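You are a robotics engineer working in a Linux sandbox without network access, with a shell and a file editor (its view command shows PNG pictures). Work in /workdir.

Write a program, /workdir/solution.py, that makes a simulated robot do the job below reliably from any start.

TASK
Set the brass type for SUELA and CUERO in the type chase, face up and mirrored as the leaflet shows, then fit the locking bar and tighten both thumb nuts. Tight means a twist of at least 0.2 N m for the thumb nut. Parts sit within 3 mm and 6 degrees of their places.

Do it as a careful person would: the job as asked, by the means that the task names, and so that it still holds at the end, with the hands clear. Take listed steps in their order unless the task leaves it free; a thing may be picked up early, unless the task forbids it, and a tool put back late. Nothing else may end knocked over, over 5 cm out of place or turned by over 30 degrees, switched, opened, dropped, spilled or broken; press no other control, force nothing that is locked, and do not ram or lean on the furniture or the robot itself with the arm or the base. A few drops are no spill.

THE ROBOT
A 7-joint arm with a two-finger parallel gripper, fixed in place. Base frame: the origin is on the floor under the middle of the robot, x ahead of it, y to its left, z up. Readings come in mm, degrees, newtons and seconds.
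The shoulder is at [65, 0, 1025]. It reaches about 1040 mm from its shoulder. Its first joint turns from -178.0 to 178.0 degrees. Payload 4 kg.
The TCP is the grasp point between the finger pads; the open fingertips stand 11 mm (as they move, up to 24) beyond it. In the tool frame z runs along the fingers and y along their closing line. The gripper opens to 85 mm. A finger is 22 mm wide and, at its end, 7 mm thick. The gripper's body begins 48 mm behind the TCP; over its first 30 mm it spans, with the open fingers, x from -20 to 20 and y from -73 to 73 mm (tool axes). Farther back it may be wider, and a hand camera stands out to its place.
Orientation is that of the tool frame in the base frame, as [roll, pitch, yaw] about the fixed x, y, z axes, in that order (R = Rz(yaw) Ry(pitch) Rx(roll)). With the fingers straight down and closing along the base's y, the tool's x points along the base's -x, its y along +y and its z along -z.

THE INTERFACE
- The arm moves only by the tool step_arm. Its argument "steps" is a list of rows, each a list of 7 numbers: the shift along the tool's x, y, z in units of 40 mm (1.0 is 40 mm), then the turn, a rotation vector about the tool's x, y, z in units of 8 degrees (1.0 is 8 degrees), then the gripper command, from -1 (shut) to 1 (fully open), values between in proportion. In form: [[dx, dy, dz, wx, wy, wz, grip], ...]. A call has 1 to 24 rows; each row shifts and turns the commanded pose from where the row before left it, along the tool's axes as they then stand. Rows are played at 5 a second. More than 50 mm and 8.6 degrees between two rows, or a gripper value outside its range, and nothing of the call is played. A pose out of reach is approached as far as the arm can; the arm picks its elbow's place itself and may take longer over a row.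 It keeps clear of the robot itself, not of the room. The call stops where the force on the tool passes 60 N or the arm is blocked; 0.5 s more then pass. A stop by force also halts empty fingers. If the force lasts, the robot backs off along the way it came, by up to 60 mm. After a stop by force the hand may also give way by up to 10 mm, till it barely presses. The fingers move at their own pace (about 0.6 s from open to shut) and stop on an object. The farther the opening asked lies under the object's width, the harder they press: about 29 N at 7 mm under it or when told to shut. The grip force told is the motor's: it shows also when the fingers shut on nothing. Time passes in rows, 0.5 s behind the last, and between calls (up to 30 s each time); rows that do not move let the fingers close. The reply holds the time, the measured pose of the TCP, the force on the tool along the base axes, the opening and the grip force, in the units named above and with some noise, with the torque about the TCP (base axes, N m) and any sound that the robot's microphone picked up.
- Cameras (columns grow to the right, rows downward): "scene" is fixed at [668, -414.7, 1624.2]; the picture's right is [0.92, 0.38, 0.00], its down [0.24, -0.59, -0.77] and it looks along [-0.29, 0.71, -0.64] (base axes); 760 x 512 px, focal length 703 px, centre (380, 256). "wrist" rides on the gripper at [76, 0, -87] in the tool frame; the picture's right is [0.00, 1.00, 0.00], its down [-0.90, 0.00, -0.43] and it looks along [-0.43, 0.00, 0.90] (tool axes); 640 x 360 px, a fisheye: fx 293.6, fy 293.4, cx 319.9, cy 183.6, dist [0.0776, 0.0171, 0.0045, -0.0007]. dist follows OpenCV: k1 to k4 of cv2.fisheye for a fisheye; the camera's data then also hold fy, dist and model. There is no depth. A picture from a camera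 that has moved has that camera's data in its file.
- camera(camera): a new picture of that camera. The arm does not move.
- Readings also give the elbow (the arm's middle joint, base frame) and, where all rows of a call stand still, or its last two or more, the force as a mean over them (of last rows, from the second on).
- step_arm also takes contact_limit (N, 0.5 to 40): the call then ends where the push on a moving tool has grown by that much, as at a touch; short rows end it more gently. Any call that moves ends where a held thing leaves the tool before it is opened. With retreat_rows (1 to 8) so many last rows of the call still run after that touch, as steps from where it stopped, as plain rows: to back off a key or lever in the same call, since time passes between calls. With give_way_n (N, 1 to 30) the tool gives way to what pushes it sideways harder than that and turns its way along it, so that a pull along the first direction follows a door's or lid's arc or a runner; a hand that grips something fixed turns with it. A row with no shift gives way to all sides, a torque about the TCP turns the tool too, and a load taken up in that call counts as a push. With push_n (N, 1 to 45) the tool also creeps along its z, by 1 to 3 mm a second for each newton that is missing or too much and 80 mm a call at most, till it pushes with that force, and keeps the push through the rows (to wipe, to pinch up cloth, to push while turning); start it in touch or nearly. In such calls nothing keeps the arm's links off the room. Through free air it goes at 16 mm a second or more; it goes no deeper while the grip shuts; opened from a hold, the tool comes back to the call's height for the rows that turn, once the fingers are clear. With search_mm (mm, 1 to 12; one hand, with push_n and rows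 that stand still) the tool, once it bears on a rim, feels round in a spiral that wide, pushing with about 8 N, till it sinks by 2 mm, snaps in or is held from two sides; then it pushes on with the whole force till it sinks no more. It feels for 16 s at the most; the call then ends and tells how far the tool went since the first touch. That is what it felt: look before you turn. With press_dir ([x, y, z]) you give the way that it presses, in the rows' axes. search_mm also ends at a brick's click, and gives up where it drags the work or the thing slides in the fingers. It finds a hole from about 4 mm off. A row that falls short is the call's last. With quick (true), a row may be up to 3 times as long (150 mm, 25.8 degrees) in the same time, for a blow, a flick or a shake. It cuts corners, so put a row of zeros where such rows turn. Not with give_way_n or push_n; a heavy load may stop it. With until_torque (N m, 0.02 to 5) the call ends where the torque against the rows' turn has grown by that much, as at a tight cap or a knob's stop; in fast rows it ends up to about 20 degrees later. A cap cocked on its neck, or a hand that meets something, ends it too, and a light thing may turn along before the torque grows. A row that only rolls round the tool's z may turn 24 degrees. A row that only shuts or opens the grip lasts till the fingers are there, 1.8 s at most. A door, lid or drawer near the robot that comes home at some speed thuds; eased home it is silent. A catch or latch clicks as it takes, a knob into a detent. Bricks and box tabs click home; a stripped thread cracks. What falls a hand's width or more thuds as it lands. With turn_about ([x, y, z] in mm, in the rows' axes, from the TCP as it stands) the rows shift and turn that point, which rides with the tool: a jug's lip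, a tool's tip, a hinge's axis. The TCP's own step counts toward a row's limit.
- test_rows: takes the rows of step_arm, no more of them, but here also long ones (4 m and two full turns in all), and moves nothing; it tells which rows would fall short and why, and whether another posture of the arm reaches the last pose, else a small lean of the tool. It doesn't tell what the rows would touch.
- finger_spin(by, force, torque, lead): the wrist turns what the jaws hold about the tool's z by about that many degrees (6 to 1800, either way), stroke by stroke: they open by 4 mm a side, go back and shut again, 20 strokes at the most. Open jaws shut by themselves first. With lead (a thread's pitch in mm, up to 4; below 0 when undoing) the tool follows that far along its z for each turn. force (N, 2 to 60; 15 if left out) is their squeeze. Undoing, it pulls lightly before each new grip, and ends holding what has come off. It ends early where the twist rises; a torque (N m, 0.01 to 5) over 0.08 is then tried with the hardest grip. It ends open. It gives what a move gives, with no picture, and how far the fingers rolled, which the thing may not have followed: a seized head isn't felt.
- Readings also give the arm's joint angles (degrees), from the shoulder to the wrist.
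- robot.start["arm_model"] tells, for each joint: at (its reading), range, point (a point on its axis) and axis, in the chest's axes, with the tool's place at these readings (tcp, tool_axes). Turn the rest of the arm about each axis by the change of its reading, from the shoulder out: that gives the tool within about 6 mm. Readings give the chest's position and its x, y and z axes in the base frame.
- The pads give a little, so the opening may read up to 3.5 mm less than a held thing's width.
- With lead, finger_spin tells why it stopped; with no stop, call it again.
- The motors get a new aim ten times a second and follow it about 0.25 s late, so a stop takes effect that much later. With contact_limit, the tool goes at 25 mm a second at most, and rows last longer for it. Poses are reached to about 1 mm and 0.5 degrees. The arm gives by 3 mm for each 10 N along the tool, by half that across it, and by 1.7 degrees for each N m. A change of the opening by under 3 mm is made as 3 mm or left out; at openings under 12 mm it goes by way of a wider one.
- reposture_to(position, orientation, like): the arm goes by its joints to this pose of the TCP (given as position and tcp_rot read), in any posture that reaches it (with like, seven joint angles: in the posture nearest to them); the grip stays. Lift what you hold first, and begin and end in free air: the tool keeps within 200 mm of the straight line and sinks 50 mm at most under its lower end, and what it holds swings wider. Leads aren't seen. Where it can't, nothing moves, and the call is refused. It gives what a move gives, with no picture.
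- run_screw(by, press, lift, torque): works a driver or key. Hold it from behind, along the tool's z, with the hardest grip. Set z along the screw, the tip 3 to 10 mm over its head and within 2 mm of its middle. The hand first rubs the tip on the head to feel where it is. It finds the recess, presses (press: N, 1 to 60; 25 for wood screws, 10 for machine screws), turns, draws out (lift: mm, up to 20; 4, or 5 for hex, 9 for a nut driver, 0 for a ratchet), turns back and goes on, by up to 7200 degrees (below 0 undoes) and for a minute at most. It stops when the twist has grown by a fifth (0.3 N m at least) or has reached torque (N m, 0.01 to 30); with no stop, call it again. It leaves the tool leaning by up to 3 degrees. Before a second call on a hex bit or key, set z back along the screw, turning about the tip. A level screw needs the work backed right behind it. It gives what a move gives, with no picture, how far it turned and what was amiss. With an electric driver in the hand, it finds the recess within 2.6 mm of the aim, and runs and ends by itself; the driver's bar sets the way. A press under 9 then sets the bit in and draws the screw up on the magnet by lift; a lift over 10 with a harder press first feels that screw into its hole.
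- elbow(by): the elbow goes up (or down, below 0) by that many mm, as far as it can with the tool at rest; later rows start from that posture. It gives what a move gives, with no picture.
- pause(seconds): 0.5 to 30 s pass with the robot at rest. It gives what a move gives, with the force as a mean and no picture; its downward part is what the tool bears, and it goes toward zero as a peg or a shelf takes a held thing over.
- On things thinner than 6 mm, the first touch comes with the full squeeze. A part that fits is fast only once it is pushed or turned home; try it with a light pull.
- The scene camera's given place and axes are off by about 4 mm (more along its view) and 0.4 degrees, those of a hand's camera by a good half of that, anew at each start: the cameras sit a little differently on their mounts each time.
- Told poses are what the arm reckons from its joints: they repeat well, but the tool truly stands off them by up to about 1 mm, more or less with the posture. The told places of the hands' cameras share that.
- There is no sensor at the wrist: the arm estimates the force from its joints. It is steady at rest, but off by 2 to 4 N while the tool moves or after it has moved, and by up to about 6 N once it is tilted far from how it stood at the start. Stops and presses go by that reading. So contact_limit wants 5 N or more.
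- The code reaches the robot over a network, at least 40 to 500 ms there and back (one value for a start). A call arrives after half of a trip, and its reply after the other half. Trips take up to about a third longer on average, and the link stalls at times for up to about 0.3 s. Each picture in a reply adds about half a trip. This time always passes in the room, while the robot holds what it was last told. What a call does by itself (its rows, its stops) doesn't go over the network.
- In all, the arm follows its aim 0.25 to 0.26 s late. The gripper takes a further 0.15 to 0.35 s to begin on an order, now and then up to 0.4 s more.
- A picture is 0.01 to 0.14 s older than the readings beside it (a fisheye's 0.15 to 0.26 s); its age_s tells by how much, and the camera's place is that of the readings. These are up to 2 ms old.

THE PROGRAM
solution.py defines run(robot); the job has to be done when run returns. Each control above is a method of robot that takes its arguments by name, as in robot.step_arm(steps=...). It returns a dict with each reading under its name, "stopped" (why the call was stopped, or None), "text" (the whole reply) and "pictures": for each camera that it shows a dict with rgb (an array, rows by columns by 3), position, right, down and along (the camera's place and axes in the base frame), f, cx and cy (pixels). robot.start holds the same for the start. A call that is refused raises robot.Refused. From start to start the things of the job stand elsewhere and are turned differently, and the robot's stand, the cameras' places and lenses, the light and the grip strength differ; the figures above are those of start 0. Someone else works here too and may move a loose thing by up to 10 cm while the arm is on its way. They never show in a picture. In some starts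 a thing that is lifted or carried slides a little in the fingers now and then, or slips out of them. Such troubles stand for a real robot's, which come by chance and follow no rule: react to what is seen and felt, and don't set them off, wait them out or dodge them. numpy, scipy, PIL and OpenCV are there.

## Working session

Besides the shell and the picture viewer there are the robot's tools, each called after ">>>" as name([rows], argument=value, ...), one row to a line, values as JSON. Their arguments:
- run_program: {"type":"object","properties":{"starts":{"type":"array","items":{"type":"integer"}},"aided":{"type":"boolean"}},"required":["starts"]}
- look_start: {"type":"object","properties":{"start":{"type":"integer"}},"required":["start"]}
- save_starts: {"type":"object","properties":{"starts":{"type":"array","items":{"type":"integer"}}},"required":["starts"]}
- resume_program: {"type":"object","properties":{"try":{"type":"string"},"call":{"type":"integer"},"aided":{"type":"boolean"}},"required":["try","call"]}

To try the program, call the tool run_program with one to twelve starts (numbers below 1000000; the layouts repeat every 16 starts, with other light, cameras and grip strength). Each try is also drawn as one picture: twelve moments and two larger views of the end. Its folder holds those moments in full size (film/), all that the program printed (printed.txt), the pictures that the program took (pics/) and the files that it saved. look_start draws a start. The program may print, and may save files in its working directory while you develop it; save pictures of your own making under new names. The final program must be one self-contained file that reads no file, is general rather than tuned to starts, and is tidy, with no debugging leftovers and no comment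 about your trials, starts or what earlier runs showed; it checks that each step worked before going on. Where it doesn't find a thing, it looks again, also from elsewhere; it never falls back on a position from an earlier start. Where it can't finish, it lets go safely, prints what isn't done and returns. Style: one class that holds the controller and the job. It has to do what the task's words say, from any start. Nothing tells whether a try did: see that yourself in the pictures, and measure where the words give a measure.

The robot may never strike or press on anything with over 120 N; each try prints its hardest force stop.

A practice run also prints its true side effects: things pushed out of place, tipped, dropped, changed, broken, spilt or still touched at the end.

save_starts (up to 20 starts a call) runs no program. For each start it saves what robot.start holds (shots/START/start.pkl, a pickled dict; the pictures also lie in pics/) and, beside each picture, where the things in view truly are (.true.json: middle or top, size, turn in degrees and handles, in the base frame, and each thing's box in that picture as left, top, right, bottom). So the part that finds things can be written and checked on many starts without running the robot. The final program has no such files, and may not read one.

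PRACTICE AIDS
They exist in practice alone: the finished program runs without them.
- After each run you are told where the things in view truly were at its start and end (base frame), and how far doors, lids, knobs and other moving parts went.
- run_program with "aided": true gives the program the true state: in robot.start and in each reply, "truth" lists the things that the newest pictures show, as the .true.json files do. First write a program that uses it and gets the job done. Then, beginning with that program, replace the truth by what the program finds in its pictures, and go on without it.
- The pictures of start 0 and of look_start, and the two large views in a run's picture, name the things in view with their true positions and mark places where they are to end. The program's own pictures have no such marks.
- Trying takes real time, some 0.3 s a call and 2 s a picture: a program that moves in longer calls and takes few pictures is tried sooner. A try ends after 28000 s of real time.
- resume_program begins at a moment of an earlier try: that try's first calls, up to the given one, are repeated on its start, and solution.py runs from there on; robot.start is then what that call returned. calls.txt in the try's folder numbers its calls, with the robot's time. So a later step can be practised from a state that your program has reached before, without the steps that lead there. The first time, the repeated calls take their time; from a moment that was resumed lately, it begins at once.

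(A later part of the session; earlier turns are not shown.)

```bash
cd /workdir; sed -n 1,520p src/main.py
```

```text
"""Set SUELA and CUERO in the type chase, fit the locking bar and tighten both thumb nuts.

Lengths are in mm and angles in degrees. A thing is a record with its kind, the middle p of its
body and its axes R in the base frame. The chase's x runs along its rows, its y away from its handle.
"""
import itertools
from collections import Counter
from types import SimpleNamespace as Record

import cv2
import numpy as np
from scipy import ndimage
from scipy.optimize import least_squares
from scipy.spatial.transform import Rotation
from scipy.special import ndtr

X, Y, Z = np.eye(3)

# The robot.
SHOULDER = np.array([65., 0., 1025.])
UPPER_ARM, FOREARM = 421, 314
TOOL_LENGTH = 310           # from the wrist's middle to the TCP
REACH = 718                 # from the shoulder to the wrist's middle
TIP = 24                    # from the TCP to the tips of nearly shut fingers
# Points on a finger as it opens and shuts: how far outside the thing gripped, and how far behind the tip.
FINGER = [(0, 0), (6, 0), (11.5, 0), (17.5, 6), (0, 12), (9, 12), (17.5, 14), (18, 24), (22, 36), (36, 48), (36, 64)]
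# Points between the pads, 2 mm apart each way along them and in three layers across the grip.
PADS = np.array(list(itertools.product(range(-10, 11, 2), (-.3, 0, .3), range(TIP - 19, TIP, 2))))
BENCH_GUESS = 740           # where the search for the bench's height begins
MOUNT_LEEWAY = [6, 6, 6, .7, .7, .7]    # how far the wrist camera may sit off its told place and axes
AREA = 70
CARRY = 92                  # height of the TCP over the bench on its ways
PITCHES = (0, 20, 28, 36, 44, 50, 55, -35)  # at which the hand still clears the bench

# The chase and its parts.
ROWS = [Record(word="SUELA", y=19., half=40.5), Record(word="CUERO", y=-19., half=41.9)]
POCKET_HALF_WIDTH, POCKET_DEPTH = 10.55, 7.
STUD_X, STUD_HEIGHT = 80., 22.
WIDTH = dict(S=15, U=17, E=14, L=13, A=19, C=16, R=16, O=18, M=20, T=13)
SIZE = {kind: np.array(size, float) for kind, size in dict(
    {char: (width, 20, 23) for char, width in WIDTH.items()},
    chase=(200, 80, 19), bar=(186, 16, 9), nut=(26, 26, 15)).items()}
RELIEF, STROKE = 1.5, 1.52  # height and half width of a letter's raised stroke
LEAST_CONTRAST = .22        # of the stroke against the ground of the face; a blank side has less
GLARE = 200                 # brightness from which the bar's top may no longer show against a white bench
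COLLAR = 6                  # how far a thumb nut's collar stands out under its disc
PARTS = Counter([*"SUELA", *"CUERO", "bar", "nut", "nut"])
THREAD = 1.                 # how far a thumb nut sinks in a turn
TWIST, MOST_TWIST = .22, .4  # N m that a thumb nut has to resist, and at which the hand stops driving it

CORNERS = np.array(list(itertools.product((-.5, .5), repeat=3)))
SIDES = Rotation.from_rotvec([0 * X, 90 * X, 180 * X, -90 * X, 90 * Y, -90 * Y], degrees=True).as_matrix()
# The ways in which a fit may move a thing, as rows of a shift and a turn.
ON_LEVEL, AT_ANY_LEVEL = np.eye(6)[[0, 1, 5]], np.eye(6)[[0, 1, 2, 5]]


def turn(axis, degrees):
    return Rotation.from_rotvec(np.multiply(axis, degrees), degrees=True).as_matrix()


def turn_between(first, second):
    return Rotation.from_matrix(first.T @ second).as_rotvec(degrees=True)


def bearing(vector):
    return np.degrees(np.arctan2(vector[1], vector[0]))


def wrap(degrees):
    return (degrees + 180) % 360 - 180


def unit(vector):
    return vector / np.linalg.norm(vector, axis=-1, keepdims=True)


def at_height(point, z):
    return np.array([point[0], point[1], z])


def brass(tint):
    """How brass-like log colours are: about 0.5 for brass, 0.2 for wood, 0 for grey or green."""
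    red, green, blue = np.moveaxis(tint, -1, 0)
    return green - blue - np.maximum(.5 * (red - green), 1.2 * (green - red))


def hand_axes(heading, pitch=0, roll=0):
    """Fingers down and the camera toward the heading; a pitch swings the fingertips that way."""
    return turn(Z, heading) @ turn(Y, -pitch) @ turn(X, 180 + roll)


def lattice(half, pitch):
    ticks = np.arange(-round(half / pitch), round(half / pitch) + 1) * pitch
    x, y = np.meshgrid(ticks, ticks)
    return np.stack([x, y, 0 * x], -1)


def ring(radius, count):
    angles = np.arange(count) * 2 * np.pi / count
    return radius * np.column_stack([np.cos(angles), np.sin(angles), 0 * angles])


def arc(x, y, a, b, start, end):
    angles = np.radians(np.linspace(start, end, 40))
    return list(zip(x + a * np.cos(angles), y + b * np.sin(angles)))


STROKES = {
    "S": [arc(0, 3.5, 4.7, 3.5, 26, 270) + arc(0, -3.5, 4.7, 3.5, 90, -154)],
    "U": [[(-5.8, 7)] + arc(0, -1.9, 5.8, 5.1, 180, 360) + [(5.8, 7)]],
    "E": [[(4.3, 7), (-4.3, 7), (-4.3, -7), (4.3, -7)], [(-4.3, 0), (2.2, 0)]],
    "L": [[(-3.9, 7), (-3.9, -7), (3.9, -7)]],
    "A": [[(-6.6, -6.9), (0, 6.9), (6.6, -6.9)], [(-4.5, -2.7), (4.5, -2.7)]],
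    "C": [arc(.9, 0, 6, 7, 46, 314)],
    "R": [[(-5.1, -7), (-5.1, 7)] + arc(0, 3.2, 5.1, 3.8, 90, -90) + [(-5.1, -.6)], [(0, -.6), (5.1, -7)]],
    "O": [arc(0, 0, 6.2, 7, 0, 360)],
    "M": [[(-7.5, -7), (-7.5, 7), (0, -2.6), (7.5, 7), (7.5, -7)]],
    "T": [[(-3.4, 7), (3.4, 7)], [(0, 7), (0, -7)]],
}


class TypeSetter:
    """The arm's controller, its eyes and the job. A step that fails raises RuntimeError."""

    def __init__(self, robot):
        self.robot = robot
        self.gap = 85.
        self.held = None            # the thing in the fingers, with its pose in the tool frame
        self.read(robot.start, anew=True)
        self.eye = (robot.start["pictures"]["wrist"]["position"] - self.p) @ self.R
        self.mount = np.zeros(6)    # shift and turn of the wrist camera from its told place
        self.level = BENCH_GUESS
        self.chase = None
        self.map_middle, self.back, self.depth = SHOULDER, X, np.inf    # the open bench ends that far back
        self.loose = []             # parts that stand about on the bench
        self.fitted = []            # parts in the chase, with their poses in its frame
        self.mirages = []           # parts seen or suspected from afar that a close look did not bear out
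        self.unseated = []          # letters that were last in the chase, but not as they should be
        self.missed = []            # grasps that came to nothing
        self.handled = False        # whether any part has been in the fingers
        self.white = {}
        self.random = np.random.default_rng(0)
        self.glyphs = {char: self.draw_glyph(strokes) for char, strokes in STROKES.items()}
        self.outlines = self.draw_outlines()
        self.solids = {kind: self.draw_solid(kind) for kind in SIZE}

    # ------------------------------------------------------------------ the arm

    def read(self, reply, anew=False):
        """Take in a reply; anew, the commanded pose is taken to be the measured one."""
        self.reply = reply
        self.p = np.array(reply["position"], float)
        self.R = Rotation.from_euler("xyz", reply["tcp_rot"], degrees=True).as_matrix()
        if anew or np.linalg.norm(self.p - self.aim) > 4:
            self.aim, self.aim_R = self.p, self.R
        else:
            self.aim = self.aim + .2 * (self.p - self.aim)
            self.aim_R = self.aim_R @ turn(turn_between(self.aim_R, self.R), .5)
        if self.held and reply["opening"] < (self.held.width - 4 if self.held.final else 5):
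            kind, self.held = self.held.kind, None
            raise RuntimeError(f"{kind} slipped out of the fingers")

    def play(self, path, **options):
        """Go through the poses of a path; tell whether a touch ended the move."""
        for first in range(0, len(path), 24):
            rows = []
            for p, R in path[first:first + 24]:
                rows.append(np.r_[(p - self.aim) @ self.aim_R / 40, turn_between(self.aim_R, R) / 8,
                                  self.gap / 42.5 - 1].tolist())
                self.aim, self.aim_R = p, R
            reply = self.robot.step_arm(steps=rows, **options)
            self.read(reply, anew=bool(reply["stopped"]) or "push_n" in options)
            if reply["stopped"]:
                if not options:
                    raise RuntimeError(reply["stopped"])
                return True
        return False

    def glide(self, p, R=None, step=None, **options):
        """Go straight to a pose."""
        start, start_R = self.aim, self.aim_R
        spin = turn_between(start_R, start_R if R is None else R)
        step = step or (25 if self.held else 45)
        count = int(np.ceil(max(np.linalg.norm(p - start) / step, np.linalg.norm(spin) / 7, 1)))
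        return self.play([(start + (p - start) * share, start_R @ turn(spin, share))
                          for share in np.arange(1, count + 1) / count], **options)

    def feel(self, p, R=None, step=1.5, limit=6):
        """Creep to a pose; tell whether the tool touched something on its way."""
        return self.glide(p, R, step, contact_limit=limit)

    def roll(self, degrees, step=22, **options):
        """Roll the hand about its fingers."""
        angles = np.linspace(0, degrees, 2 + int(abs(degrees) / step))[1:]
        return self.play([(self.aim, self.aim_R @ turn(Z, angle)) for angle in angles], **options)

    def grip(self, gap):
        self.gap = gap
        self.play([(self.aim, self.aim_R)])

    def rise(self):
        if self.aim[2] < self.level + CARRY - 2:
            self.glide(at_height(self.aim, self.level + CARRY), step=15)

    @staticmethod
    def wrist(p, R):
        """The wrist's place from the shoulder, and the hand's heading from the arm's plane, at a pose."""
        arm = p - TOOL_LENGTH * R[:, 2] - SHOULDER
        return arm, wrap(bearing(R[:, 0]) - bearing(arm))

    def reachable(self, p, R):
        """Whether the arm spans a pose, and a leaning hand keeps the last joint off its stops."""
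        arm, twist = self.wrist(at_height(p, max(p[2], self.level + CARRY)), R)
        span = np.linalg.norm(arm)
        if span > REACH or np.hypot(*arm[:2]) < 255 or abs(twist) > 163:
            return False
        droop = np.arccos((span ** 2 + FOREARM ** 2 - UPPER_ARM ** 2) / (2 * span * FOREARM)) - np.arcsin(arm[2] / span)
        forearm = np.cos(droop) * unit(at_height(arm, 0)) - np.sin(droop) * Z
        return R[2, 2] < -.9 or max(abs(twist) + 15, abs(bearing(forearm @ R))) < 140

    def travel(self, p, R):
        """Go to a pose over the tops of things; the hand turns at the end that is nearer to the robot."""
        self.rise()
        over = at_height(p, max(p[2], self.level + CARRY))
        (arm, twist), (goal_arm, goal_twist) = self.wrist(self.aim, self.aim_R), self.wrist(over, R)
        joints = self.reply["joint angles"]
        awkward = abs(joints[2]) > 25 or joints[1] < -10
        if abs(goal_twist - twist) > 20 or awkward and np.linalg.norm(goal_arm - arm) > 70:
            hub = min(arm, goal_arm, key=lambda a: np.hypot(*a[:2]))
            azimuth = bearing(hub)
            hub = at_height(SHOULDER + hub * min(1, 620 / np.hypot(*hub[:2])), max(over[2], self.aim[2]))
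            self.glide(hub, hand_axes(azimuth + twist))
            angles = Rotation.from_matrix(hand_axes(azimuth + goal_twist)).as_euler("xyz", degrees=True)
            like = [float(azimuth), 30, 0, 90, 0, 60, float(goal_twist)]
            try:
                reply = self.robot.reposture_to(position=hub.tolist(), orientation=angles.tolist(), like=like)
                self.read(reply, anew=True)
            except self.robot.Refused:
                self.play([(hub, hand_axes(azimuth + step))
                           for step in np.linspace(twist, goal_twist, 2 + int(abs(goal_twist - twist) / 7))])
        self.glide(over, R)
        if p[2] < over[2] - 1:
            self.glide(p, R, step=15)
        if np.linalg.norm(self.p - p) > 6 or np.linalg.norm(turn_between(self.R, R)) > 4:
            raise RuntimeError("the arm fell short of its goal")

    # ------------------------------------------------------------------ pictures

    def make_view(self, picture, name):
        """A picture with its camera, and the boxes that hide things in it."""
        gap, tip = self.reply["opening"], TIP - 13 * (self.reply["opening"] / 85) ** 3
        fingers = [(self.p + self.R @ [0, side * (gap / 2 + reach), tip - back - 40], self.R, np.array(size))
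                   for side in (-1, 1) for reach, back, size in ((4, 0, (22, 8, 80)), (18, 24, (28, 36, 80)))]
        view = Record(name=name, rgb=np.asarray(picture["rgb"], np.float32), dist=picture.get("dist"),
                      told=self.p + self.R @ self.eye if name == "wrist" else np.array(picture["position"], float),
                      told_R=np.column_stack([picture["right"], picture["down"], picture["along"]]),
                      focal=np.array([picture["f"], picture.get("fy", picture["f"])]),
                      middle=np.array([picture["cx"], picture["cy"]]), fingers=fingers)
        return self.mounted(view, self.mount if name == "wrist" else np.zeros(6))

    @staticmethod
    def mounted(view, mount):
        view.p, view.R = view.told + view.told_R @ mount[:3], view.told_R @ turn(mount[3:], 1)
        return view

    def look(self, name="wrist"):
        self.read(self.robot.pause(seconds=.5))
        return self.make_view(self.robot.camera(camera=name)["pictures"][name], name)

    @staticmethod
    def project(view, points):
        local = (points - view.p) @ view.R
        if view.dist is None:
            return view.middle + view.focal * local[..., :2] / np.maximum(local[..., 2:], 1)
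        radius = np.hypot(local[..., :1], local[..., 1:2]) + 1e-9
        angle = np.arctan2(radius, local[..., 2:])
        bent = angle * np.polyval([*view.dist[::-1], 1], angle ** 2)
        return view.middle + view.focal * local[..., :2] * bent / radius

    def sample(self, view, points):
        """The colours at a grid of points; NaN outside the picture."""
        pixels = self.project(view, points).astype(np.float32)
        return cv2.remap(view.rgb, pixels, None, cv2.INTER_LINEAR, borderValue=(np.nan,) * 3)

    @staticmethod
    def hidden(view, points, boxes, margin=1.5):
        """Which points lie behind any of the boxes (middle, axes, size)."""
        behind = np.zeros(points.shape[:-1], bool)
        for p, R, size in boxes:
            eye, rays, half = (view.p - p) @ R, (points - view.p) @ R + 1e-9, size / 2 + margin
            ends = np.stack([(-half - eye) / rays, (half - eye) / rays])
            behind |= ends.min(0).max(-1) < np.minimum(ends.max(0).min(-1), 1)
        return behind

    def tint(self, view, points):
        """Log colours at a grid of points, relative to the bare bench; unseen points are black."""
        colours = cv2.GaussianBlur(np.nan_to_num(self.sample(view, points)), (0, 0), .8)
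        if view.name not in self.white:
            offsets = lattice(170, 5)
            radius = np.linalg.norm(offsets, axis=-1)
            around = self.sample(view, at_height(self.chase.p, self.level) + offsets)[(radius > 110) & (radius < 170)]
            self.white[view.name] = np.nanmedian(around, 0)
        return np.log((colours + 3) / (self.white[view.name] + 3))

    # ------------------------------------------------------------------ the bench

    def map_cells(self):
        return at_height(self.map_middle, self.level) + lattice(520, 2.5)

    def bare_bench(self, view):
        """Where on the map the picture shows bare bench."""
        tint = self.tint(view, self.map_cells())
        light = tint.mean(2)
        hue = np.linalg.norm(cv2.GaussianBlur(tint - light[..., None], (0, 0), 1.5), axis=2)
        rough = cv2.morphologyEx(light, cv2.MORPH_GRADIENT, np.ones((3, 3)))
        bare = ndimage.binary_opening((abs(light) < .5) & (hue < .04) & (rough < .08), np.ones((3, 3)))
        labels, count = ndimage.label(bare)
        return labels == 1 + np.argmax(np.bincount(labels.ravel(), minlength=count + 2)[1:])

    def map_bench(self, view):
        """Add a picture to the map that tells how far a place lies off the open bench."""
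        self.bench = self.bench | self.bare_bench(view)
        near = ndimage.binary_fill_holes(ndimage.distance_transform_edt(~self.bench) < 20)
        self.off_bench = 2.5 * ndimage.distance_transform_edt(ndimage.distance_transform_edt(near) < 20)
        cells = lattice(520, 2.5)
        behind, aside = cells @ self.back, cells @ np.cross(self.back, Z)
        self.depth = behind[(self.off_bench > 0) & (behind > 60) & (abs(aside) < 160)].min(initial=400)

    def on_map(self, chart, points):
        cells = (np.atleast_2d(points) - self.map_middle + 520) / 2.5
        return ndimage.map_coordinates(chart, [cells[:, 1], cells[:, 0]], order=1, mode="nearest")

    def overhang(self, points):
        """How far points reach over whatever stands behind the work."""
        return (points - self.map_middle) @ self.back - self.depth

    # ------------------------------------------------------------------ chase, bar and nuts: by their outlines

    @staticmethod
    def draw_outlines():
        """Per kind, rows of: a point on a top edge, its outward normal and the depth of the wall under it."""
        def box(y, half_x, half_y, outward, wall, corner):
            for side in (-1, 1):
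                for x in np.linspace(corner - half_x, half_x - corner, int(half_x / 3.5)):
                    yield x, y + side * half_y, 0, side * outward, wall
                for across in np.linspace(corner - half_y, half_y - corner, max(4, int(half_y / 3))):
                    yield side * half_x, y + across, side * outward, 0, wall

        def circle(x, radius, outward, wall, count):
            for cos, sin, _ in ring(1, count):
                yield x + radius * cos, radius * sin, outward * cos, outward * sin, wall

        edges = dict(
            chase=[box(0, 100, 40, 1, 18, 8)] + [box(r.y, r.half, POCKET_HALF_WIDTH, -1, 6, 4) for r in ROWS],
            bar=[box(0, 93, 8, 1, 9, 4)] + [circle(x, 4.2, -1, 9, 10) for x in (-STUD_X, STUD_X)],
            nut=[circle(0, 12.8, 1, 15, 28), circle(0, 3.3, -1, 15, 8)])
        return {kind: np.insert([row for part in parts for row in part], [2, 4], [SIZE[kind][2] / 2, 0], axis=1)
                for kind, parts in edges.items()}

    def search_outline(self, view, kind, middle, half, count=1, pitch=2.):
        """The likeliest poses of a chase, bar or nut on the bench round a place."""
        height = SIZE[kind][2]
        grid = at_height(middle, self.level + height) + lattice(half, pitch)
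        colours = self.sample(view, grid)
        useful = np.isfinite(colours[..., 0])
        if kind == "bar":
            useful &= self.in_range(grid.reshape(-1, 3), 130).reshape(useful.shape)
        colours = np.log(cv2.GaussianBlur(np.nan_to_num(colours), (0, 0), .7) + 3)
        light = colours.mean(2)
        edges = np.tanh(np.hypot(*np.gradient(light)) / .05) * ndimage.binary_erosion(useful, iterations=4)
        stencil = lattice(130, pitch)
        x, y = stencil[..., 0], stencil[..., 1]
        offsets = stencil[..., None, :2] - self.outlines[kind][:, :2]
        normals = self.outlines[kind][:, 3:5]
        across, along = (offsets * normals).sum(-1), (offsets * normals[:, ::-1] * [1, -1]).sum(-1)
        drawing = (np.exp(-.5 * (across / pitch) ** 2) * (abs(along) < 4)).max(-1)
        if kind == "chase":
            red = np.clip(3 * (colours[..., 0] - colours[..., 1]) - .6, 0, 1)
            handle = 2. * ((abs(x) < 8) & (y < -55) & (y > -125))
            layers, yaws, zones = [(edges, drawing), (red, handle)], range(0, 360, 3), [(abs(x) < 112) & (y < 52)]
        elif kind == "bar":
            # Each long side has to show by itself, or any seam or rim would pass for the bar.
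            layers, yaws = [(edges, drawing)], range(0, 180, 2)
            zones = [(abs(x) < 103) & (abs(y - side) <= 9) for side in (-9, 9)]
        else:
            dark = np.clip(ndimage.percentile_filter(light, 70, int(50 / pitch)) - light, 0, .6)
            layers, yaws, zones = [(dark, 1. * (np.hypot(x, y) < 13))], [0], [np.hypot(x, y) < 24]

        def match(layer, pattern, zone, yaw):
            spin = cv2.getRotationMatrix2D((len(x) // 2,) * 2, -yaw, 1)
            kernel = cv2.warpAffine(np.float32((pattern - pattern[zone].mean()) * zone), spin, x.shape)
            return cv2.filter2D(np.float32(layer), -1, kernel, borderType=cv2.BORDER_CONSTANT)

        best, best_yaw = np.full(light.shape, -np.inf), np.zeros(light.shape)
        for yaw in yaws:
            score = np.min([sum(match(layer, pattern, zone, yaw) for layer, pattern in layers) for zone in zones], 0)
            best_yaw[score > best] = yaw
            best = np.maximum(best, score)
        peaks = np.argwhere(best == ndimage.maximum_filter(best, int(25 / pitch)))
        peaks = sorted(map(tuple, peaks), key=lambda cell: -best[cell])[:count]
        return [Record(kind=kind, p=grid[cell] - height / 2 * Z, R=turn(Z, best_yaw[cell])) for cell in peaks]

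    def find_edges(self, view, thing, reach, boxes):
        """Where a thing's edges lie in a picture, within reach pixels of where its pose puts them.

        Returns the pixels, the edges' normals there, which were found and which were in sight."""
        outline, up = self.outlines[thing.kind], thing.R[:, 2]
        points, normals = thing.p + outline[:, :3] @ thing.R.T, outline[:, 3:6] @ thing.R.T
        pixels = self.project(view, points)
        along = unit(self.project(view, points + np.cross(up, normals)) - pixels)
        across = along[:, ::-1] * [-1, 1]

        def offset(shift):
            return ((self.project(view, points + shift) - pixels) * across).sum(1, keepdims=True)

        across *= np.sign(offset(normals))
        bevel = offset(-.3 * normals)
        foot = np.maximum(np.maximum(offset(-outline[:, 6:] * up), offset(-.3 * up)), 0)
        steps = np.arange(-reach - 4, reach + 4.01, .25)
        length = 1 if thing.kind == "nut" else 3
        spots = (pixels[:, None, None] + steps[:, None, None] * across[:, None, None]
                 + np.arange(-length, length + 1)[:, None] * along[:, None, None])
        profiles = ndimage.map_coordinates(view.rgb.mean(2), [spots[..., 1], spots[..., 0]], order=1, cval=np.nan)
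        window = np.arange(-4, 4.01, .25)
        top, beyond = ndtr(bevel - window), ndtr(window - foot)
        shapes = np.linalg.qr(np.stack([top + .25 * (1 - top - beyond), beyond + 1e-3 * window], 2))[0]
        cuts = np.lib.stride_tricks.sliding_window_view(profiles.mean(2), len(window), axis=1)
        spread = cuts.var(2) * len(window)
        score = (spread - (cuts ** 2).sum(2) + ((cuts @ shapes) ** 2).sum(2)) / (spread + 9 * len(window))
        seen = np.isfinite(score).all(1) & ~self.hidden(view, points, view.fingers + boxes)
        score = np.nan_to_num(score)
        peak = score.argmax(1).clip(1, score.shape[1] - 2)
        before, best, after = (score[np.arange(len(peak)), peak + k] for k in (-1, 0, 1))
        shift = (peak + np.clip(.5 * (before - after) / (before - 2 * best + after - 1e-9), -1, 1)) * .25 - reach
        return pixels + shift[:, None] * across, across, seen & (best > .55) & (abs(shift) < reach - .3), seen

    @staticmethod
    def shifted(thing, motion):
        return Record(kind=thing.kind, p=thing.p + motion[:3], R=turn(motion[3:], 1) @ thing.R)

    def fit_outline(self, views, thing, reaches=(6, 4, 2, 2), freedom=ON_LEVEL, boxes=(), calibrate=False):
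        """Fit a thing's pose to its edges, and the camera's mount with it if asked.

        The result's score is the share of the edges in sight that lie where they should."""
        points, free = self.outlines[thing.kind][:, :3], len(freedom)
        values = np.r_[np.zeros(free), self.mount if calibrate else []]
        leeway = np.r_[np.full(free, 30), MOUNT_LEEWAY if calibrate else []]

        def misses(trial):
            posed = self.shifted(thing, trial[:free] @ freedom)
            placed = posed.p + points @ posed.R.T
            seeing = [self.mounted(view, trial[free:]) if calibrate else view for view in views]
            return np.concatenate([((self.project(view, placed) - pixels) * across).sum(1)[found]
                                   for view, (pixels, across, found, _) in zip(seeing, edges)])

        def costs(trial):
            miss, scale = misses(trial), .2 * reach
            return np.r_[np.sign(miss) * scale * np.sqrt(np.log1p((miss / scale) ** 2)), trial / leeway]

        for reach in reaches:
            now = self.shifted(thing, values[:free] @ freedom)
            edges = [self.find_edges(view, now, reach, list(boxes)) for view in views]
            values = least_squares(costs, values, max_nfev=30).x
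        result = self.shifted(thing, values[:free] @ freedom)
        result.score = (abs(misses(values)) < 1).sum() / max(sum(seen.sum() for *_, seen in edges), len(points) / 3)
        result.mount = values[free:]
        return result

    def bars_in_glare(self, views, middle, half):
        """Bars round a place whose edges are lost in glare: two dark holes in an otherwise white top."""
        grid = at_height(middle, self.level + SIZE["bar"][2]) + lattice(half, 1)
        light = np.max([np.nan_to_num(self.sample(view, grid)).mean(2) for view in views], 0)
        _, _, extents, cells = cv2.connectedComponentsWithStats(np.uint8(ndimage.black_tophat(light, 11) > 45))
        holes = np.insert(cells, 2, 0, axis=1)[(abs(extents[:, 2:4] - 8) < 4).all(1)]
        bars = []
        for one, other in itertools.combinations(holes, 2):
            if abs(np.linalg.norm(other - one) - 2 * STUD_X) < 2:
                top = np.vstack([one + ring(6.3, 16), np.linspace(one, other, 161)[7:-7], other + ring(6.3, 16)])
                if ndimage.map_coordinates(light, top.T[[1, 0]], order=1).min() > GLARE:
                    bars.append(Record(kind="bar", p=grid[0, 0] + (one + other - SIZE["bar"] * Z) / 2,
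                                       R=turn(Z, bearing(other - one)), score=.65, stands=True))
        return bars

    # ------------------------------------------------------------------ type: by a drawing of the block

    @staticmethod
    def draw_glyph(strokes):
        """The distance from the mirrored glyph's edge, ten cells to the millimetre."""
        sheet = np.full((301, 301), 255, np.uint8)
        lines = [np.int32(np.rint((np.array(stroke) * [-10, 10] + 150) * 8)) for stroke in strokes]
        cv2.polylines(sheet, lines, False, 0, shift=3)
        return cv2.distanceTransform(sheet, cv2.DIST_L2, cv2.DIST_MASK_PRECISE) / 10 - STROKE

    def glyph_distance(self, char, points):
        cells = [points[..., 1] * 10 + 150, points[..., 0] * 10 + 150]
        return ndimage.map_coordinates(self.glyphs[char], cells, order=1, mode="nearest")

    def draw_block(self, block, eye, axes, rays, blur):
        """How much of each ray falls on the stroke, its flank, the block's three near faces and the ground."""
        def cover(corners):
            hull = corners[cv2.convexHull(np.float32(corners), returnPoints=False)[:, 0]]
            normals = (np.roll(hull, -1, 0) - hull)[:, ::-1] * [1, -1]
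            normals /= np.linalg.norm(normals, axis=1, keepdims=True) + 1e-9
            return ndtr(((normals * hull).sum(1) - rays[:, :2] @ normals.T).min(1) / blur)

        size = SIZE[block.kind]
        corners = (block.p + (CORNERS * (size - RELIEF * Z) - RELIEF / 2 * Z) @ block.R.T - eye) @ axes
        corners = corners[:, :2] / corners[:, 2:] * rays[0, 2]
        eye, local = (eye - block.p) @ block.R, rays @ axes.T @ block.R
        facing = abs(eye) > size / 2
        body = cover(corners)
        faces = np.array([cover(corners[CORNERS[:, k] * eye[k] >= 0]) * facing[k] for k in range(3)])
        faces *= body / (faces.sum(0) + 1e-6)
        depths = [self.glyph_distance(block.kind, eye + local * (size[2] / 2 - down - eye[2]) / local[:, 2:])
                  for down in (0, RELIEF / 2, RELIEF)]
        stroke, raised = (ndtr(-depth / blur) * (eye[2] > size[2] / 2) for depth in (depths[0], np.min(depths, 0)))
        return np.column_stack([stroke, raised - stroke, *(faces * (1 - raised)), (1 - body) * (1 - raised)])

    def fit_blocks(self, view, guesses, freedom=ON_LEVEL * [1, 1, 1, 4, 4, 4], boxes=(), face_only=False):
        """Fit guessed blocks to the same patch of a picture, each region with a free colour; the best comes first."""
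```

```bash
cd /workdir; sed -n 520,1000p src/main.py
```

```text
        """Fit guessed blocks to the same patch of a picture, each region with a free colour; the best comes first."""
        if not guesses:
            return []
        middle = np.mean([guess.p for guess in guesses], 0)
        distance, forward = np.linalg.norm(middle - view.p), unit(middle - view.p)
        right = unit(np.cross(view.R[:, 1], forward))
        axes = np.column_stack([right, np.cross(forward, right), forward])
        pixel = distance / view.focal[0]
        rays = lattice(24, max(pixel, .5)) + distance * Z
        colours, rays = self.sample(view, view.p + rays @ axes.T).reshape(-1, 3), rays.reshape(-1, 3)
        drawings = np.array([self.draw_block(guess, view.p, axes, rays, 2) for guess in guesses])
        inside = drawings[..., [0, 1, 4]].sum(2).max(0) > .5 if face_only else drawings[..., 5].min(0) < .93
        use = inside & np.isfinite(colours[:, 0])
        use &= ~self.hidden(view, view.p + rays @ axes.T, view.fingers + list(boxes), .8)
        if use.sum() < .6 * inside.sum():
            return []
        rays, colours = rays[use], np.sqrt(colours[use] + 4)
        mean = colours.mean(0)
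        spread = np.linalg.norm(colours - mean)
        colours = (colours - mean) / spread

        def misses(block):
            regions = self.draw_block(block, view.p, axes, rays, max(.95 * pixel, .35))
            regions = np.c_[regions, regions[:, :1] * rays[:, :2] / 10, regions[:, 5:] * rays[:, :2] / 10]
            shades = np.linalg.solve(regions.T @ regions + .5 * np.eye(10), regions.T @ colours)
            miss = (colours - regions @ shades).ravel()
            block.score, block.contrast = 1 - miss @ miss, np.mean(spread * (shades[0] - shades[4]) / mean)
            return miss

        def descend(block):
            miss = misses(block)
            for _ in range(10):
                slopes = np.column_stack([(misses(self.shifted(block, .1 * way)) - miss) / .1 for way in freedom])
                step = -np.linalg.lstsq(slopes, miss, rcond=None)[0].clip(-1.5, 1.5)
                for stride in (2, 1, .4):
                    trial = self.shifted(block, stride * step @ freedom)
                    trial_miss = misses(trial)
                    if trial.score > block.score:
                        block, miss = trial, trial_miss
                        break
                if block is not trial or abs(step).max() < .02:
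                    break
            return block

        return sorted((descend(self.shifted(guess, np.zeros(6))) for guess in guesses), key=lambda b: -b.score)

    def guess_type(self, view, spot, radius):
        """Rough poses of the letters that an upright block near a spot may be."""
        grid, face, best = lattice(12 + radius, .7), lattice(9.8, .7), {}
        stencils = {char: np.float32(ndtr(-self.glyph_distance(char, face[:, abs(face[0, :, 0]) <= width / 2]) / .7))
                    for char, width in WIDTH.items()}
        for yaw in range(0, 360, 6):
            R = turn(Z, yaw)
            red, _, blue = np.nan_to_num(self.sample(view, spot + grid @ R.T)).transpose(2, 0, 1)
            for (cue, patch), char in itertools.product(enumerate((blue, red - .75 * blue)), WIDTH):
                _, score, _, cell = cv2.minMaxLoc(cv2.matchTemplate(patch, stencils[char], cv2.TM_CCOEFF_NORMED))
                if (cue, char) not in best or score > best[cue, char].score:
                    top = spot + R @ grid[tuple(np.add(cell[::-1], np.array(stencils[char].shape) // 2))]
                    best[cue, char] = Record(kind=char, p=top - SIZE[char][2] / 2 * Z, R=R, score=score)
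        guesses = []
        for guess in sorted(best.values(), key=lambda guess: -guess.score):
            if len(guesses) < 6 and not any(guess.kind == other.kind and np.linalg.norm(guess.p - other.p) < 2
                                            and guess.R[:, 0] @ other.R[:, 0] > .95 for other in guesses):
                guesses.append(guess)
        for char, swing in (("O", 90), ("A", 120), ("A", -120)):
            guesses += [self.shifted(guess, np.r_[0, 0, 0, 0, 0, swing]) for guess in guesses if guess.kind == char][:1]
        return guesses

    def read_type(self, view, spot, radius=9, expected=()):
        """The upright letter whose face lies near a spot, or None; an expected letter wins a near tie."""
        fits = self.fit_blocks(view, self.guess_type(view, spot, radius) + list(expected))
        faces = self.fit_blocks(view, fits, face_only=True)
        faces.sort(key=lambda fit: -fit.score - .03 * any(fit.kind == block.kind for block in expected))
        fits = self.fit_blocks(view, faces[:1])
        faces = self.fit_blocks(view, fits, face_only=True)
        if not faces or faces[0].contrast < LEAST_CONTRAST:
            return None
        block = fits[0]
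        block.score = (block.score + faces[0].score) / 2
        outline = self.rate([view], [self.slopes(view, block.kind)], block.kind, block.p[None], block.R[None])[0]
        return block if block.score > .65 and outline > 30 else None

    def brass_spots(self, view, middle, half):
        """The faces of the brass-coloured blocks that may stand round a place."""
        grid = at_height(middle, self.level + 7) + lattice(half, 1.5)
        tint = self.tint(view, grid)
        shade = cv2.GaussianBlur(np.float32(np.clip(brass(tint), 0, .6) * (tint[..., 0] > -1.7)), (0, 0), 4)
        shade = ndimage.white_tophat(shade, 27)
        return grid[(shade == ndimage.maximum_filter(shade, 11)) & (shade > .06)] + (SIZE["S"][2] - 7) * Z

    # ------------------------------------------------------------------ parts in any pose: by their silhouettes

    @staticmethod
    def draw_solid(kind):
        """Pieces of a part's edges, as rows of: middle, stretch, and the normals of the faces left and right."""
        top = SIZE[kind][2] / 2
        prisms = [(CORNERS[[0, 4, 6, 2]] * SIZE[kind] * [1, 1, 0], -top, top)]
        if kind == "nut":
            prisms = [(ring(13, 14), COLLAR - top, top), (ring(6.2, 6), -top, COLLAR - top)]
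        pieces = []
        for corners, low, high in prisms:
            sides = np.roll(corners, -1, 0) - corners
            normals = unit(np.cross(sides, Z))
            for corner, side, normal, before in zip(corners, sides, normals, np.roll(normals, 1, 0)):
                for z, edge, left, right in ((high, side, Z, normal), (low, side, normal, -Z),
                                             (low, (high - low) * Z, before, normal)):
                    count = max(1, round(np.linalg.norm(edge) / (8 if kind == "bar" else 4.5)))
                    pieces += [(corner + z * Z + edge * (k + .5) / count, edge / count, left, right)
                               for k in range(count)]
        return np.array(pieces)

    def slopes(self, view, kind, boxes=()):
        """Per pixel, the slope toward a kind's colour and the run of any edge; blank where known things are."""
        mask = np.ones(view.rgb.shape[:2], np.uint8)
        if kind not in WIDTH:
            cells = self.map_cells()
            near_chase = (abs((cells - self.in_chase(0, -35, 0)) @ self.chase.R) < [125, 105, 30]).all(-1)
            floor = ndimage.binary_erosion(self.bench | near_chase, iterations=2)
            borders = cv2.findContours(np.uint8(floor), cv2.RETR_LIST, cv2.CHAIN_APPROX_NONE)[0]
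            mask = cv2.fillPoly(0 * mask, [np.int32(self.project(view, cells[line[:, 0, 1], line[:, 0, 0]]))
                                           for line in borders], 1)
            outline = self.outlines["chase"]
            points = np.vstack([outline[:, :3], outline[:, :3] - outline[:, 6:] * Z])
            along = 4 * np.tile(np.cross(outline[:, 3:6], Z), (2, 1))
            dashes = self.chase.p + np.stack([points - along, points + along], 1) @ self.chase.R.T
            cv2.polylines(mask, np.int32(np.rint(self.project(view, dashes))), False, 0, 3)
            boxes = [*boxes, self.handle()]
        for p, R, size in view.fingers + list(boxes):
            cv2.fillConvexPoly(mask, cv2.convexHull(np.int32(self.project(view, p + (CORNERS * (size + 2)) @ R.T))), 0)
        tint = np.log((cv2.GaussianBlur(view.rgb, (0, 0), .7) + 12) / (self.white[view.name] + 12))
        light, layers = tint.mean(2), []
        colour = brass(tint) if kind in WIDTH else -light * (kind == "nut")
        for layer, scale, power in ((colour, .08, 1), (light, .04, 2)):
            down, right = np.gradient(layer)
            strength, angle = np.tanh(np.hypot(right, down) / scale) * mask, power * np.arctan2(down, right)
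            layers += [strength * np.cos(angle), strength * np.sin(angle)]
        return np.float32(np.dstack(layers))

    def rate(self, views, slopes, kind, p, R):
        """For many poses of a part, how many millimetres of its edges the pictures bear out."""
        solid, total = self.solids[kind], 0
        points, stretch, left, right = (solid[:, k] @ R.transpose(0, 2, 1) for k in range(4))
        points, sharp = points + p[:, None], (solid[:, 2] * solid[:, 3]).sum(1) < .3
        for view, slope in zip(views, slopes):
            start, end = self.project(view, points - stretch / 2), self.project(view, points + stretch / 2)
            dx, dy = np.moveaxis(end - start, -1, 0)
            sx, sy, cos, sin = np.moveaxis(cv2.remap(slope, np.float32(start + end) / 2, None, cv2.INTER_LINEAR), -1, 0)
            one, other = (((view.p - points) * normal).sum(-1) > 0 for normal in (left, right))
            inward = (sx * dy - sy * dx) * (1. * one - other)
            lines = (cos * (dy ** 2 - dx ** 2) - 2 * sin * dx * dy) / (np.hypot(dx, dy) + 1e-6)
            lines *= np.where(sharp, one | other, one ^ other) * (1 if kind == "bar" else .3)
            total = total + (inward + lines).sum(1) * np.linalg.norm(view.p - p, axis=1) / view.focal[0]
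        return total / len(views)

    def scatter(self, kind, places):
        """Poses in which a part may have come to rest at some places."""
        count = len(places)
        angles = self.random.uniform(-180, 180, (count, 3)) * [1, .08 if kind == "bar" else .5, 1]
        heights = self.level + self.random.uniform(4, 44, (count, 1)) * Z
        return places * [1, 1, 0] + heights * Z, Rotation.from_euler("xyz", angles, degrees=True).as_matrix()

    def search_pose(self, views, slopes, kind, spot):
        """The pose of a part near a spot that fits several views best, sought from coarse to fine."""
        p, R = self.scatter(kind, spot + self.random.normal(0, 16 if kind == "bar" else 6, (3000, 3)))
        levers = np.maximum(np.roll(SIZE[kind], 1), np.roll(SIZE[kind], 2)) / 3
        for blur, keep in ((6, 250), (4, 120), (2.5, 50), (1.5, 16), (.8, 4)):
            blurred = [cv2.GaussianBlur(slope, (0, 0), blur) for slope in slopes]
            score = self.rate(views, blurred, kind, p, R)
            for _ in range(14):
                best = np.argsort(-score)[:keep]
                p, R, score = p[best], R[best], score[best]
                copies = max(1, 200 // keep)
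                steps = self.random.normal(0, blur, (keep * copies, 6))
                steps *= self.random.uniform(.1, .5, (len(steps), 1)) * (self.random.random(steps.shape) < .6)
                trial_p = np.repeat(p, copies, 0) + steps[:, :3]
                trial_R = np.repeat(R, copies, 0) @ Rotation.from_rotvec(steps[:, 3:] / levers).as_matrix()
                trial = self.rate(views, blurred, kind, trial_p, trial_R)
                best = trial.reshape(keep, copies).argmax(1) + np.arange(keep) * copies
                better = trial[best] > score
                p[better], R[better], score[better] = (each[best[better]] for each in (trial_p, trial_R, trial))
        best = score.argmax()
        fit = Record(kind=kind, p=p[best], R=R[best], score=score[best], stands=False)
        if kind in WIDTH:
            fit.score *= self.brassiness(views, fit)
        return fit

    def brassiness(self, views, block):
        """How brass-coloured a block's body is in most of the views that show it; about 1 for type."""
        points, shades = block.p + (np.vstack([.6 * CORNERS, .3 * CORNERS]) * SIZE[block.kind]) @ block.R.T, []
        for view in views:
            colours = self.sample(view, points[None])[0]
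            seen = np.isfinite(colours[:, 0]) & ~self.hidden(view, points, view.fingers)
            if seen.any():
                shades.append(brass(np.log((colours[seen] + 6) / (self.white[view.name] + 6))).mean())
        return np.median(shades or 0) / .35

    def turn_to_face(self, views, block):
        """Give a block's z to the side that shows a glyph or, if none does, to the side least seen."""
        marks = []
        for side in SIDES:
            size, R = abs(side.T) @ SIZE[block.kind], block.R @ side
            view = max(views, key=lambda view: unit(view.p - block.p) @ R[:, 2])
            facing = unit(view.p - block.p) @ R[:, 2]
            points = block.p + (lattice(.36, .018) * size + (size[2] / 2 - .7) * Z) @ R.T
            red = np.log(cv2.GaussianBlur(self.sample(view, points)[..., 0], (0, 0), 1) + 10)
            pattern = np.nan_to_num((red - cv2.GaussianBlur(red, (0, 0), 8)).std()) * (facing > .15)
            marks.append((max(pattern, .11), -facing))
        block.R = block.R @ SIDES[marks.index(max(marks))]

    # ------------------------------------------------------------------ finding the work

    def in_chase(self, x, y, over_plate):
        return self.chase.p + self.chase.R @ [x, y, SIZE["chase"][2] / 2 + over_plate]

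    def handle(self):
        """The box of the chase's handle."""
        return self.in_chase(0, -84, -8), self.chase.R, np.array([20, 88, 22])

    def boxes(self):
        """The boxes of what is held and of the parts in the chase."""
        boxes = [(self.chase.p + self.chase.R @ part.p, self.chase.R, SIZE[part.kind]) for part in self.fitted]
        if self.held:
            boxes.append((self.p + self.R @ self.held.p, self.R @ self.held.R, SIZE[self.held.kind]))
        return boxes

    def along_rows(self, p):
        """The hand's axes along the chase's rows at a place, the nearer way round first."""
        ways = [hand_axes(bearing(self.chase.R[:, 0]) + flip) for flip in (0, 180)]
        twist = self.wrist(self.aim, self.aim_R)[1]
        return sorted(ways, key=lambda R: (abs(self.wrist(p, R)[1]) > 140, abs(self.wrist(p, R)[1] - twist)))

    def within_reach(self, p):
        """The nearest place to p at its height that the upright hand reaches, clear of what stands behind the work."""
        p = p - max(0, self.overhang(p) + 25 - (p[2] - self.level - CARRY) / 2) * self.back
        arm = at_height(p - SHOULDER, 0)
        most = np.sqrt((REACH - 15) ** 2 - (p[2] + TOOL_LENGTH - SHOULDER[2]) ** 2)
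        return at_height(SHOULDER + unit(arm) * np.clip(np.linalg.norm(arm), 300, most), p[2])

    def spot_chase(self, view):
        """The chase anywhere in a picture, or None."""
        middle = view.p + view.R[:, 2] * (self.level - view.p[2]) / view.R[2, 2]
        self.chase = self.chase or Record(p=middle, R=np.eye(3))
        fit = self.fit_outline([view], self.search_outline(view, "chase", middle, 450)[0], (6, 4, 3, 2))
        return fit if fit.score > .35 else None

    def find_chase(self):
        """Find the chase roughly; where the scene camera does not show it, look from elsewhere."""
        view = self.make_view(self.robot.start["pictures"]["scene"], "scene")
        found = self.spot_chase(view)
        for swing in (35, -70, 35):
            if found:
                break
            spin = turn(Z, swing)
            self.travel(SHOULDER + spin @ (self.aim - SHOULDER), hand_axes(bearing(self.aim - SHOULDER) + swing))
            view = self.look("scene")
            found = self.spot_chase(view) or self.spot_chase(self.look())
        if not found:
            raise RuntimeError("the chase was not found")
        self.chase, self.map_middle, self.back, self.bench = found, found.p, found.R[:, 1], False
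        self.map_bench(view)

    def chase_near(self, view, half, freedom):
        """The best fit of the chase round its last known place."""
        fits = [self.fit_outline([view], guess, (8, 6, 4, 2, 2), freedom, self.boxes()[len(self.fitted):])
                for guess in self.search_outline(view, "chase", self.chase.p, half, 2)]
        return max(fits, key=lambda fit: fit.score)

    def locate_chase(self, freedom=ON_LEVEL):
        """Look at the chase from well above, wherever it has got to."""
        for attempt in range(4):
            above = self.within_reach(self.in_chase(0, 0, 170))
            self.travel(above, self.along_rows(above)[attempt % 2])
            fit = self.chase_near(self.look(), 250, freedom)
            if fit.score > .35:
                self.chase = fit
                return
            self.chase = self.spot_chase(self.look("scene")) or self.chase
        raise RuntimeError("the chase was not found again")

    def calibrate(self):
        """Feel the chase's height, then fit its pose and the wrist camera's mount to views from three sides."""
        self.mount = np.zeros(6)
        self.locate_chase(AT_ANY_LEVEL)
        twist, first = self.wrist(self.aim, self.aim_R)[1], bearing(self.aim_R[:, 0])
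        views = []
        for swing, shift in ((0, (-45, 20)), (0, (25, -20)), (90, (-20, 30)), (180, (25, -20)), (180, (-45, 20))):
            R = hand_axes(first - np.sign(twist) * swing)
            self.travel(self.in_chase(0, 0, 78) + R[:, :2] @ shift, R)
            views.append(self.look())
        self.gap = 0
        self.travel(self.in_chase(0, 0, TIP + 22), R)
        if not self.feel(self.in_chase(0, 0, TIP - 22), limit=5):
            raise RuntimeError("the chase was not felt")
        self.level = self.p[2] - TIP - SIZE["chase"][2]
        self.rise()
        # A camera that sits off its place sees the chase shifted one way from one side, the other way from the other.
        one, other = (self.chase_near(view, 150, AT_ANY_LEVEL).p for view in (views[1], views[3]))
        self.chase.p = at_height((one + other) / 2, self.level + SIZE["chase"][2] / 2)
        self.mount[:3] = (self.chase.p - one) @ views[1].told_R
        fit = self.fit_outline([self.mounted(view, self.mount) for view in views], self.chase, (8, 6, 4, 2, 2),
                               calibrate=True)
        if fit.score < .5:
            raise RuntimeError("the views of the chase disagree")
        self.chase, self.mount = fit, fit.mount

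    def check_chase(self, view):
        """Bring the chase's pose up to date from a close view."""
        still, moved = (self.fit_outline([view], self.chase, reaches, boxes=self.boxes())
                        for reaches in ((2, 2), (6, 4, 2, 2)))
        fit = moved if moved.score > still.score + .05 else still
        if fit.score < .45:
            return False
        self.chase = fit
        return True

    def in_range(self, points, margin):
        """Which points lie on the bench or, in front of the leaflet, within a margin of it."""
        return self.on_map(self.off_bench, points) < np.where(self.overhang(points) < 0, margin, 25)

    def scan(self, view):
        """The parts that seem to stand about in a view from above; the plain ones show well and are on the bench."""
        self.map_bench(view)
        middle, found = view.p + view.R[:, 2] * (self.level - view.p[2]) / view.R[2, 2], []
        for spot in self.brass_spots(view, middle, 380):
            if unit(view.p - spot)[2] > .62 and self.in_range(spot, 130):
                found += filter(None, [self.read_type(view, spot)])
        for kind, count in (("bar", 5), ("nut", 5)):
            fits = [self.fit_outline([view], guess, (4, 2, 2))
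                    for guess in self.search_outline(view, kind, middle, 380, count)]
            found += [fit for fit in fits if fit.score > .5]
        found += self.bars_in_glare([view], middle, 380)
        for thing in found:
            thing.plain = thing.score > (.85 if thing.kind in WIDTH else .6) and self.in_range(thing.p, 25)[0]
            thing.stands, thing.sure, thing.clearness = True, False, thing.score + unit(view.p - thing.p)[2]
        misread = [thing for thing in self.mirages if thing.stands]
        return [thing for thing in found if self.in_range(thing.p, 130) and not self.among(thing, misread)
                and (abs((thing.p - self.chase.p) @ self.chase.R) > SIZE["chase"] / 2)[:2].any()]

    @staticmethod
    def among(thing, others, within=8):
        return any(other.kind == thing.kind and np.linalg.norm(other.p - thing.p) < within for other in others)

    def survey(self, close):
        """Add to the list of loose parts, from places high over the bench or, closely, from more and lower ones."""
        self.rise()
        self.grip(85)
        # The camera looks back from the hand's heading: first toward the end of the bench that is harder to reach.
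        R = sorted(self.along_rows(self.chase.p), key=lambda R: R[:, 0] @ (self.chase.p - SHOULDER))[close]
        way = np.sign(R[:, 0] @ self.chase.R[:, 0])
        places = [(way * x, 0) for x in (-270, -110, 50, 210)]
        if close:
            places = [(way * x, y) for y, order in ((-130, 1), (60, -1)) for x in range(-310, 260, 110)[::order]]
        views, found = [], list(self.loose)
        for x, y in places:
            self.travel(self.within_reach(at_height(self.in_chase(x, y, 0), self.level + (160 if close else 230))), R)
            views.append(self.look())
            found += self.scan(views[-1])
        self.loose = []
        for thing in sorted(found, key=lambda thing: (not thing.plain, -thing.clearness)):
            apart = all(np.linalg.norm(thing.p - other.p) > (60 if thing.kind == other.kind == "bar" else 14)
                        for other in self.loose)
            if apart and (thing.plain or thing.kind in self.missing()):
                self.loose.append(thing)
        return views

    def missing(self):
        return PARTS - Counter(part.kind for part in self.loose + self.fitted)

    def known_boxes(self):
        return self.boxes() + [(thing.p, thing.R, SIZE[thing.kind]) for thing in self.loose]

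    def suspects(self, views):
        """Where the missing parts may lie, the likeliest first."""
        places = (self.map_middle + lattice(380, 7)).reshape(-1, 3)
        places, found = places[self.in_range(places, 60)], []
        for kind in {"C" if kind in WIDTH else kind for kind in self.missing()}:
            slopes = [self.slopes(view, kind, self.known_boxes()) for view in views]
            p, R = self.scatter(kind, places)
            score = self.rate(views, [cv2.GaussianBlur(slope, (0, 0), 4) for slope in slopes], kind, p, R)
            for _ in range(5):
                spot = p[score.argmax()]
                score[np.linalg.norm((p - spot)[:, :2], axis=1) < 15 + SIZE[kind][0] / 3] = -np.inf
                fit = self.search_pose(views, slopes, kind, spot)
                found += [] if self.among(fit, found) else [fit]
        found = [fit for fit in found if fit.score > self.least_score(fit.kind) / 5]
        found.sort(key=lambda fit: (self.among(fit, self.mirages), -fit.score / self.least_score(fit.kind)))
        return [thing for thing in self.unseated if thing.kind in self.missing()] + found[:4]

    @staticmethod
    def least_score(kind):
        """How much of its silhouette a part shows in close views."""
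        return {"bar": 270, "nut": 40}.get(kind, 28)

    def recognise(self, view, thing, expected=()):
        """What a close view shows at a standing thing's place, or None."""
        if thing.kind in WIDTH:
            return self.read_type(view, thing.p + SIZE[thing.kind][2] / 2 * Z, 12, expected)
        fits = [self.fit_outline([view], thing, (12, 8, 4, 2, 2))]
        if thing.kind == "bar":
            fits += self.bars_in_glare([view], thing.p, 110)
        return max((fit for fit in fits if fit.score > .5), key=lambda fit: fit.score, default=None)

    def confirm(self, views, thing, least):
        """The standing part that so many views agree on near a thing's place, or None."""
        readings = sorted(filter(None, (self.recognise(view, thing) for view in views)), key=lambda seen: -seen.score)
        for seen in readings:
            places = [other.p for other in readings if self.among(other, [seen], 2.5)]
            if len(places) >= least:
                return Record(kind=seen.kind, p=np.mean(places, 0), R=seen.R, stands=True)
        return None

    def examine(self, thing):
        """See from four sides how a part lies near its supposed place; None if nothing like it is there."""
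        self.rise()
        self.grip(85)
        views, way = [], np.sign(self.wrist(self.aim, self.aim_R)[1]) or 1
        for swing, side in ((90, -85), (90, 85), (-90, -85), (-90, 85)):
            R = hand_axes(bearing(thing.p - SHOULDER) + way * swing)
            self.travel(self.within_reach(at_height(thing.p + side * R[:, 1], self.level + CARRY)), R)
            views.append(self.look())
        if thing.stands and (standing := self.confirm(views, thing, 3)):
            return standing
        if thing.kind == "bar" and (bars := self.bars_in_glare(views, thing.p, 160)):
            return bars[0]
        slopes = [self.slopes(view, thing.kind, self.known_boxes()) for view in views]
        shapes = ["L", "C", "A"] if thing.kind in WIDTH else [thing.kind]   # a narrow, a middling and a wide block
        fit = max((self.search_pose(views, slopes, kind, thing.p) for kind in shapes), key=lambda fit: fit.score)
        if fit.score < self.least_score(fit.kind):
            return None
        if fit.kind in WIDTH:
            self.turn_to_face(views, fit)
            up = max([*fit.R.T, *-fit.R.T], key=lambda axis: axis[2])
            if up[2] > .99:     # a block that seems to lean so little lies flat
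                fit.R = turn(np.cross(up, Z), np.degrees(1)) @ fit.R
        elif fit.kind == "bar" and fit.R[2, 2] < 0:
            fit.R = fit.R @ turn(X, 180)
        elif fit.kind == "nut" and abs(fit.R[2, 2]) > .9:
            # A flat nut's collar hardly shows, but the height of its disc tells whether the collar is under it.
            disc = fit.p + COLLAR / 2 * fit.R[:, 2]
            if disc[2] < self.level + SIZE["nut"][2]:
                fit.R = turn(X, 180 * (disc[2] < self.level + SIZE["nut"][2] / 2))
                fit.p = disc - COLLAR / 2 * fit.R[:, 2]
        height = self.level + SIZE[fit.kind][2] / 2
        fit.stands = fit.R[2, 2] > .99 and abs(fit.R[2, 0]) * SIZE[fit.kind][0] < 5 and abs(fit.p[2] - height) < 3
        if fit.stands:
            fit.p, fit.R = at_height(fit.p, height), turn(Z, bearing(fit.R[:, 0]))
        return self.confirm(views, fit, 1) if fit.stands and fit.kind in WIDTH else fit

    # ------------------------------------------------------------------ taking and putting down

    def clearance(self, p, R, width, thing):
        """The least distance from the hand, as it opens and shuts round a thing, to all else."""
        finger = [(x, width / 2 + y, TIP - back) for x in (-11, -4, 4, 11) for y, back in FINGER]
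        body = itertools.product((-42, -20, 0, 20, 42, 65, 92), (0, 20, 40), (-80, -105, -130))
        half = np.array([*finger, *body])
        points = p + np.vstack([half, half * [1, -1, 1]]) @ R.T
        boxes = [(other.p, other.R, SIZE[other.kind]) for other in self.loose + [self.chase] if other is not thing]
        boxes += [(self.chase.p + self.chase.R @ part.p, self.chase.R, SIZE[part.kind]) for part in self.fitted]
        boxes += [(self.in_chase(x, 0, STUD_HEIGHT / 2), self.chase.R, (9, 9, STUD_HEIGHT)) for x in (-STUD_X, STUD_X)]
        middles, axes, sizes = map(np.array, zip(self.handle(), *boxes))
        return (abs((points - middles[:, None]) @ axes) - sizes[:, None] / 2).max(2).min()

    def hand_cost(self, p, R, width, thing=None):
        """How awkward a pose of the hand at the bench is; infinite where the arm does not get there."""
        twist = self.wrist(p, R)[1]
        if not self.reachable(p, R):
            return np.inf
        sides = p + np.array([[96, 0, -87], [0, 60, -60], [0, -60, -60], [0, 0, -260]]) @ R.T
        return (abs(twist - self.wrist(self.aim, self.aim_R)[1]) / 100 + 3 * max(0, self.overhang(sides).max() - 25)
                + 20 * max(0, 3 - self.clearance(p, R, width, thing)))

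    @staticmethod
    def best_rest(kind, R):
        """For a thing with these axes in the hand: how near to upright it can be set down, and at which pitch."""
        rests = [(round(up @ R[:, 2]), np.degrees(np.arctan2(up[0], -up[2])))
                 for axis, size in zip(R.T, SIZE[kind]) for up in (axis, -axis) if abs(up[1]) < .5 and size < 30]
        return max(((upright, pitch) for upright, pitch in rests if min(PITCHES) - 4 < pitch < max(PITCHES) + 4),
                   key=lambda rest: (rest[0], -abs(rest[1])), default=(-9, 0))

    def stances(self, thing):
        """The ways to set the hand square to a thing or, if that lies tilted, upright over it; each with its cost."""
```

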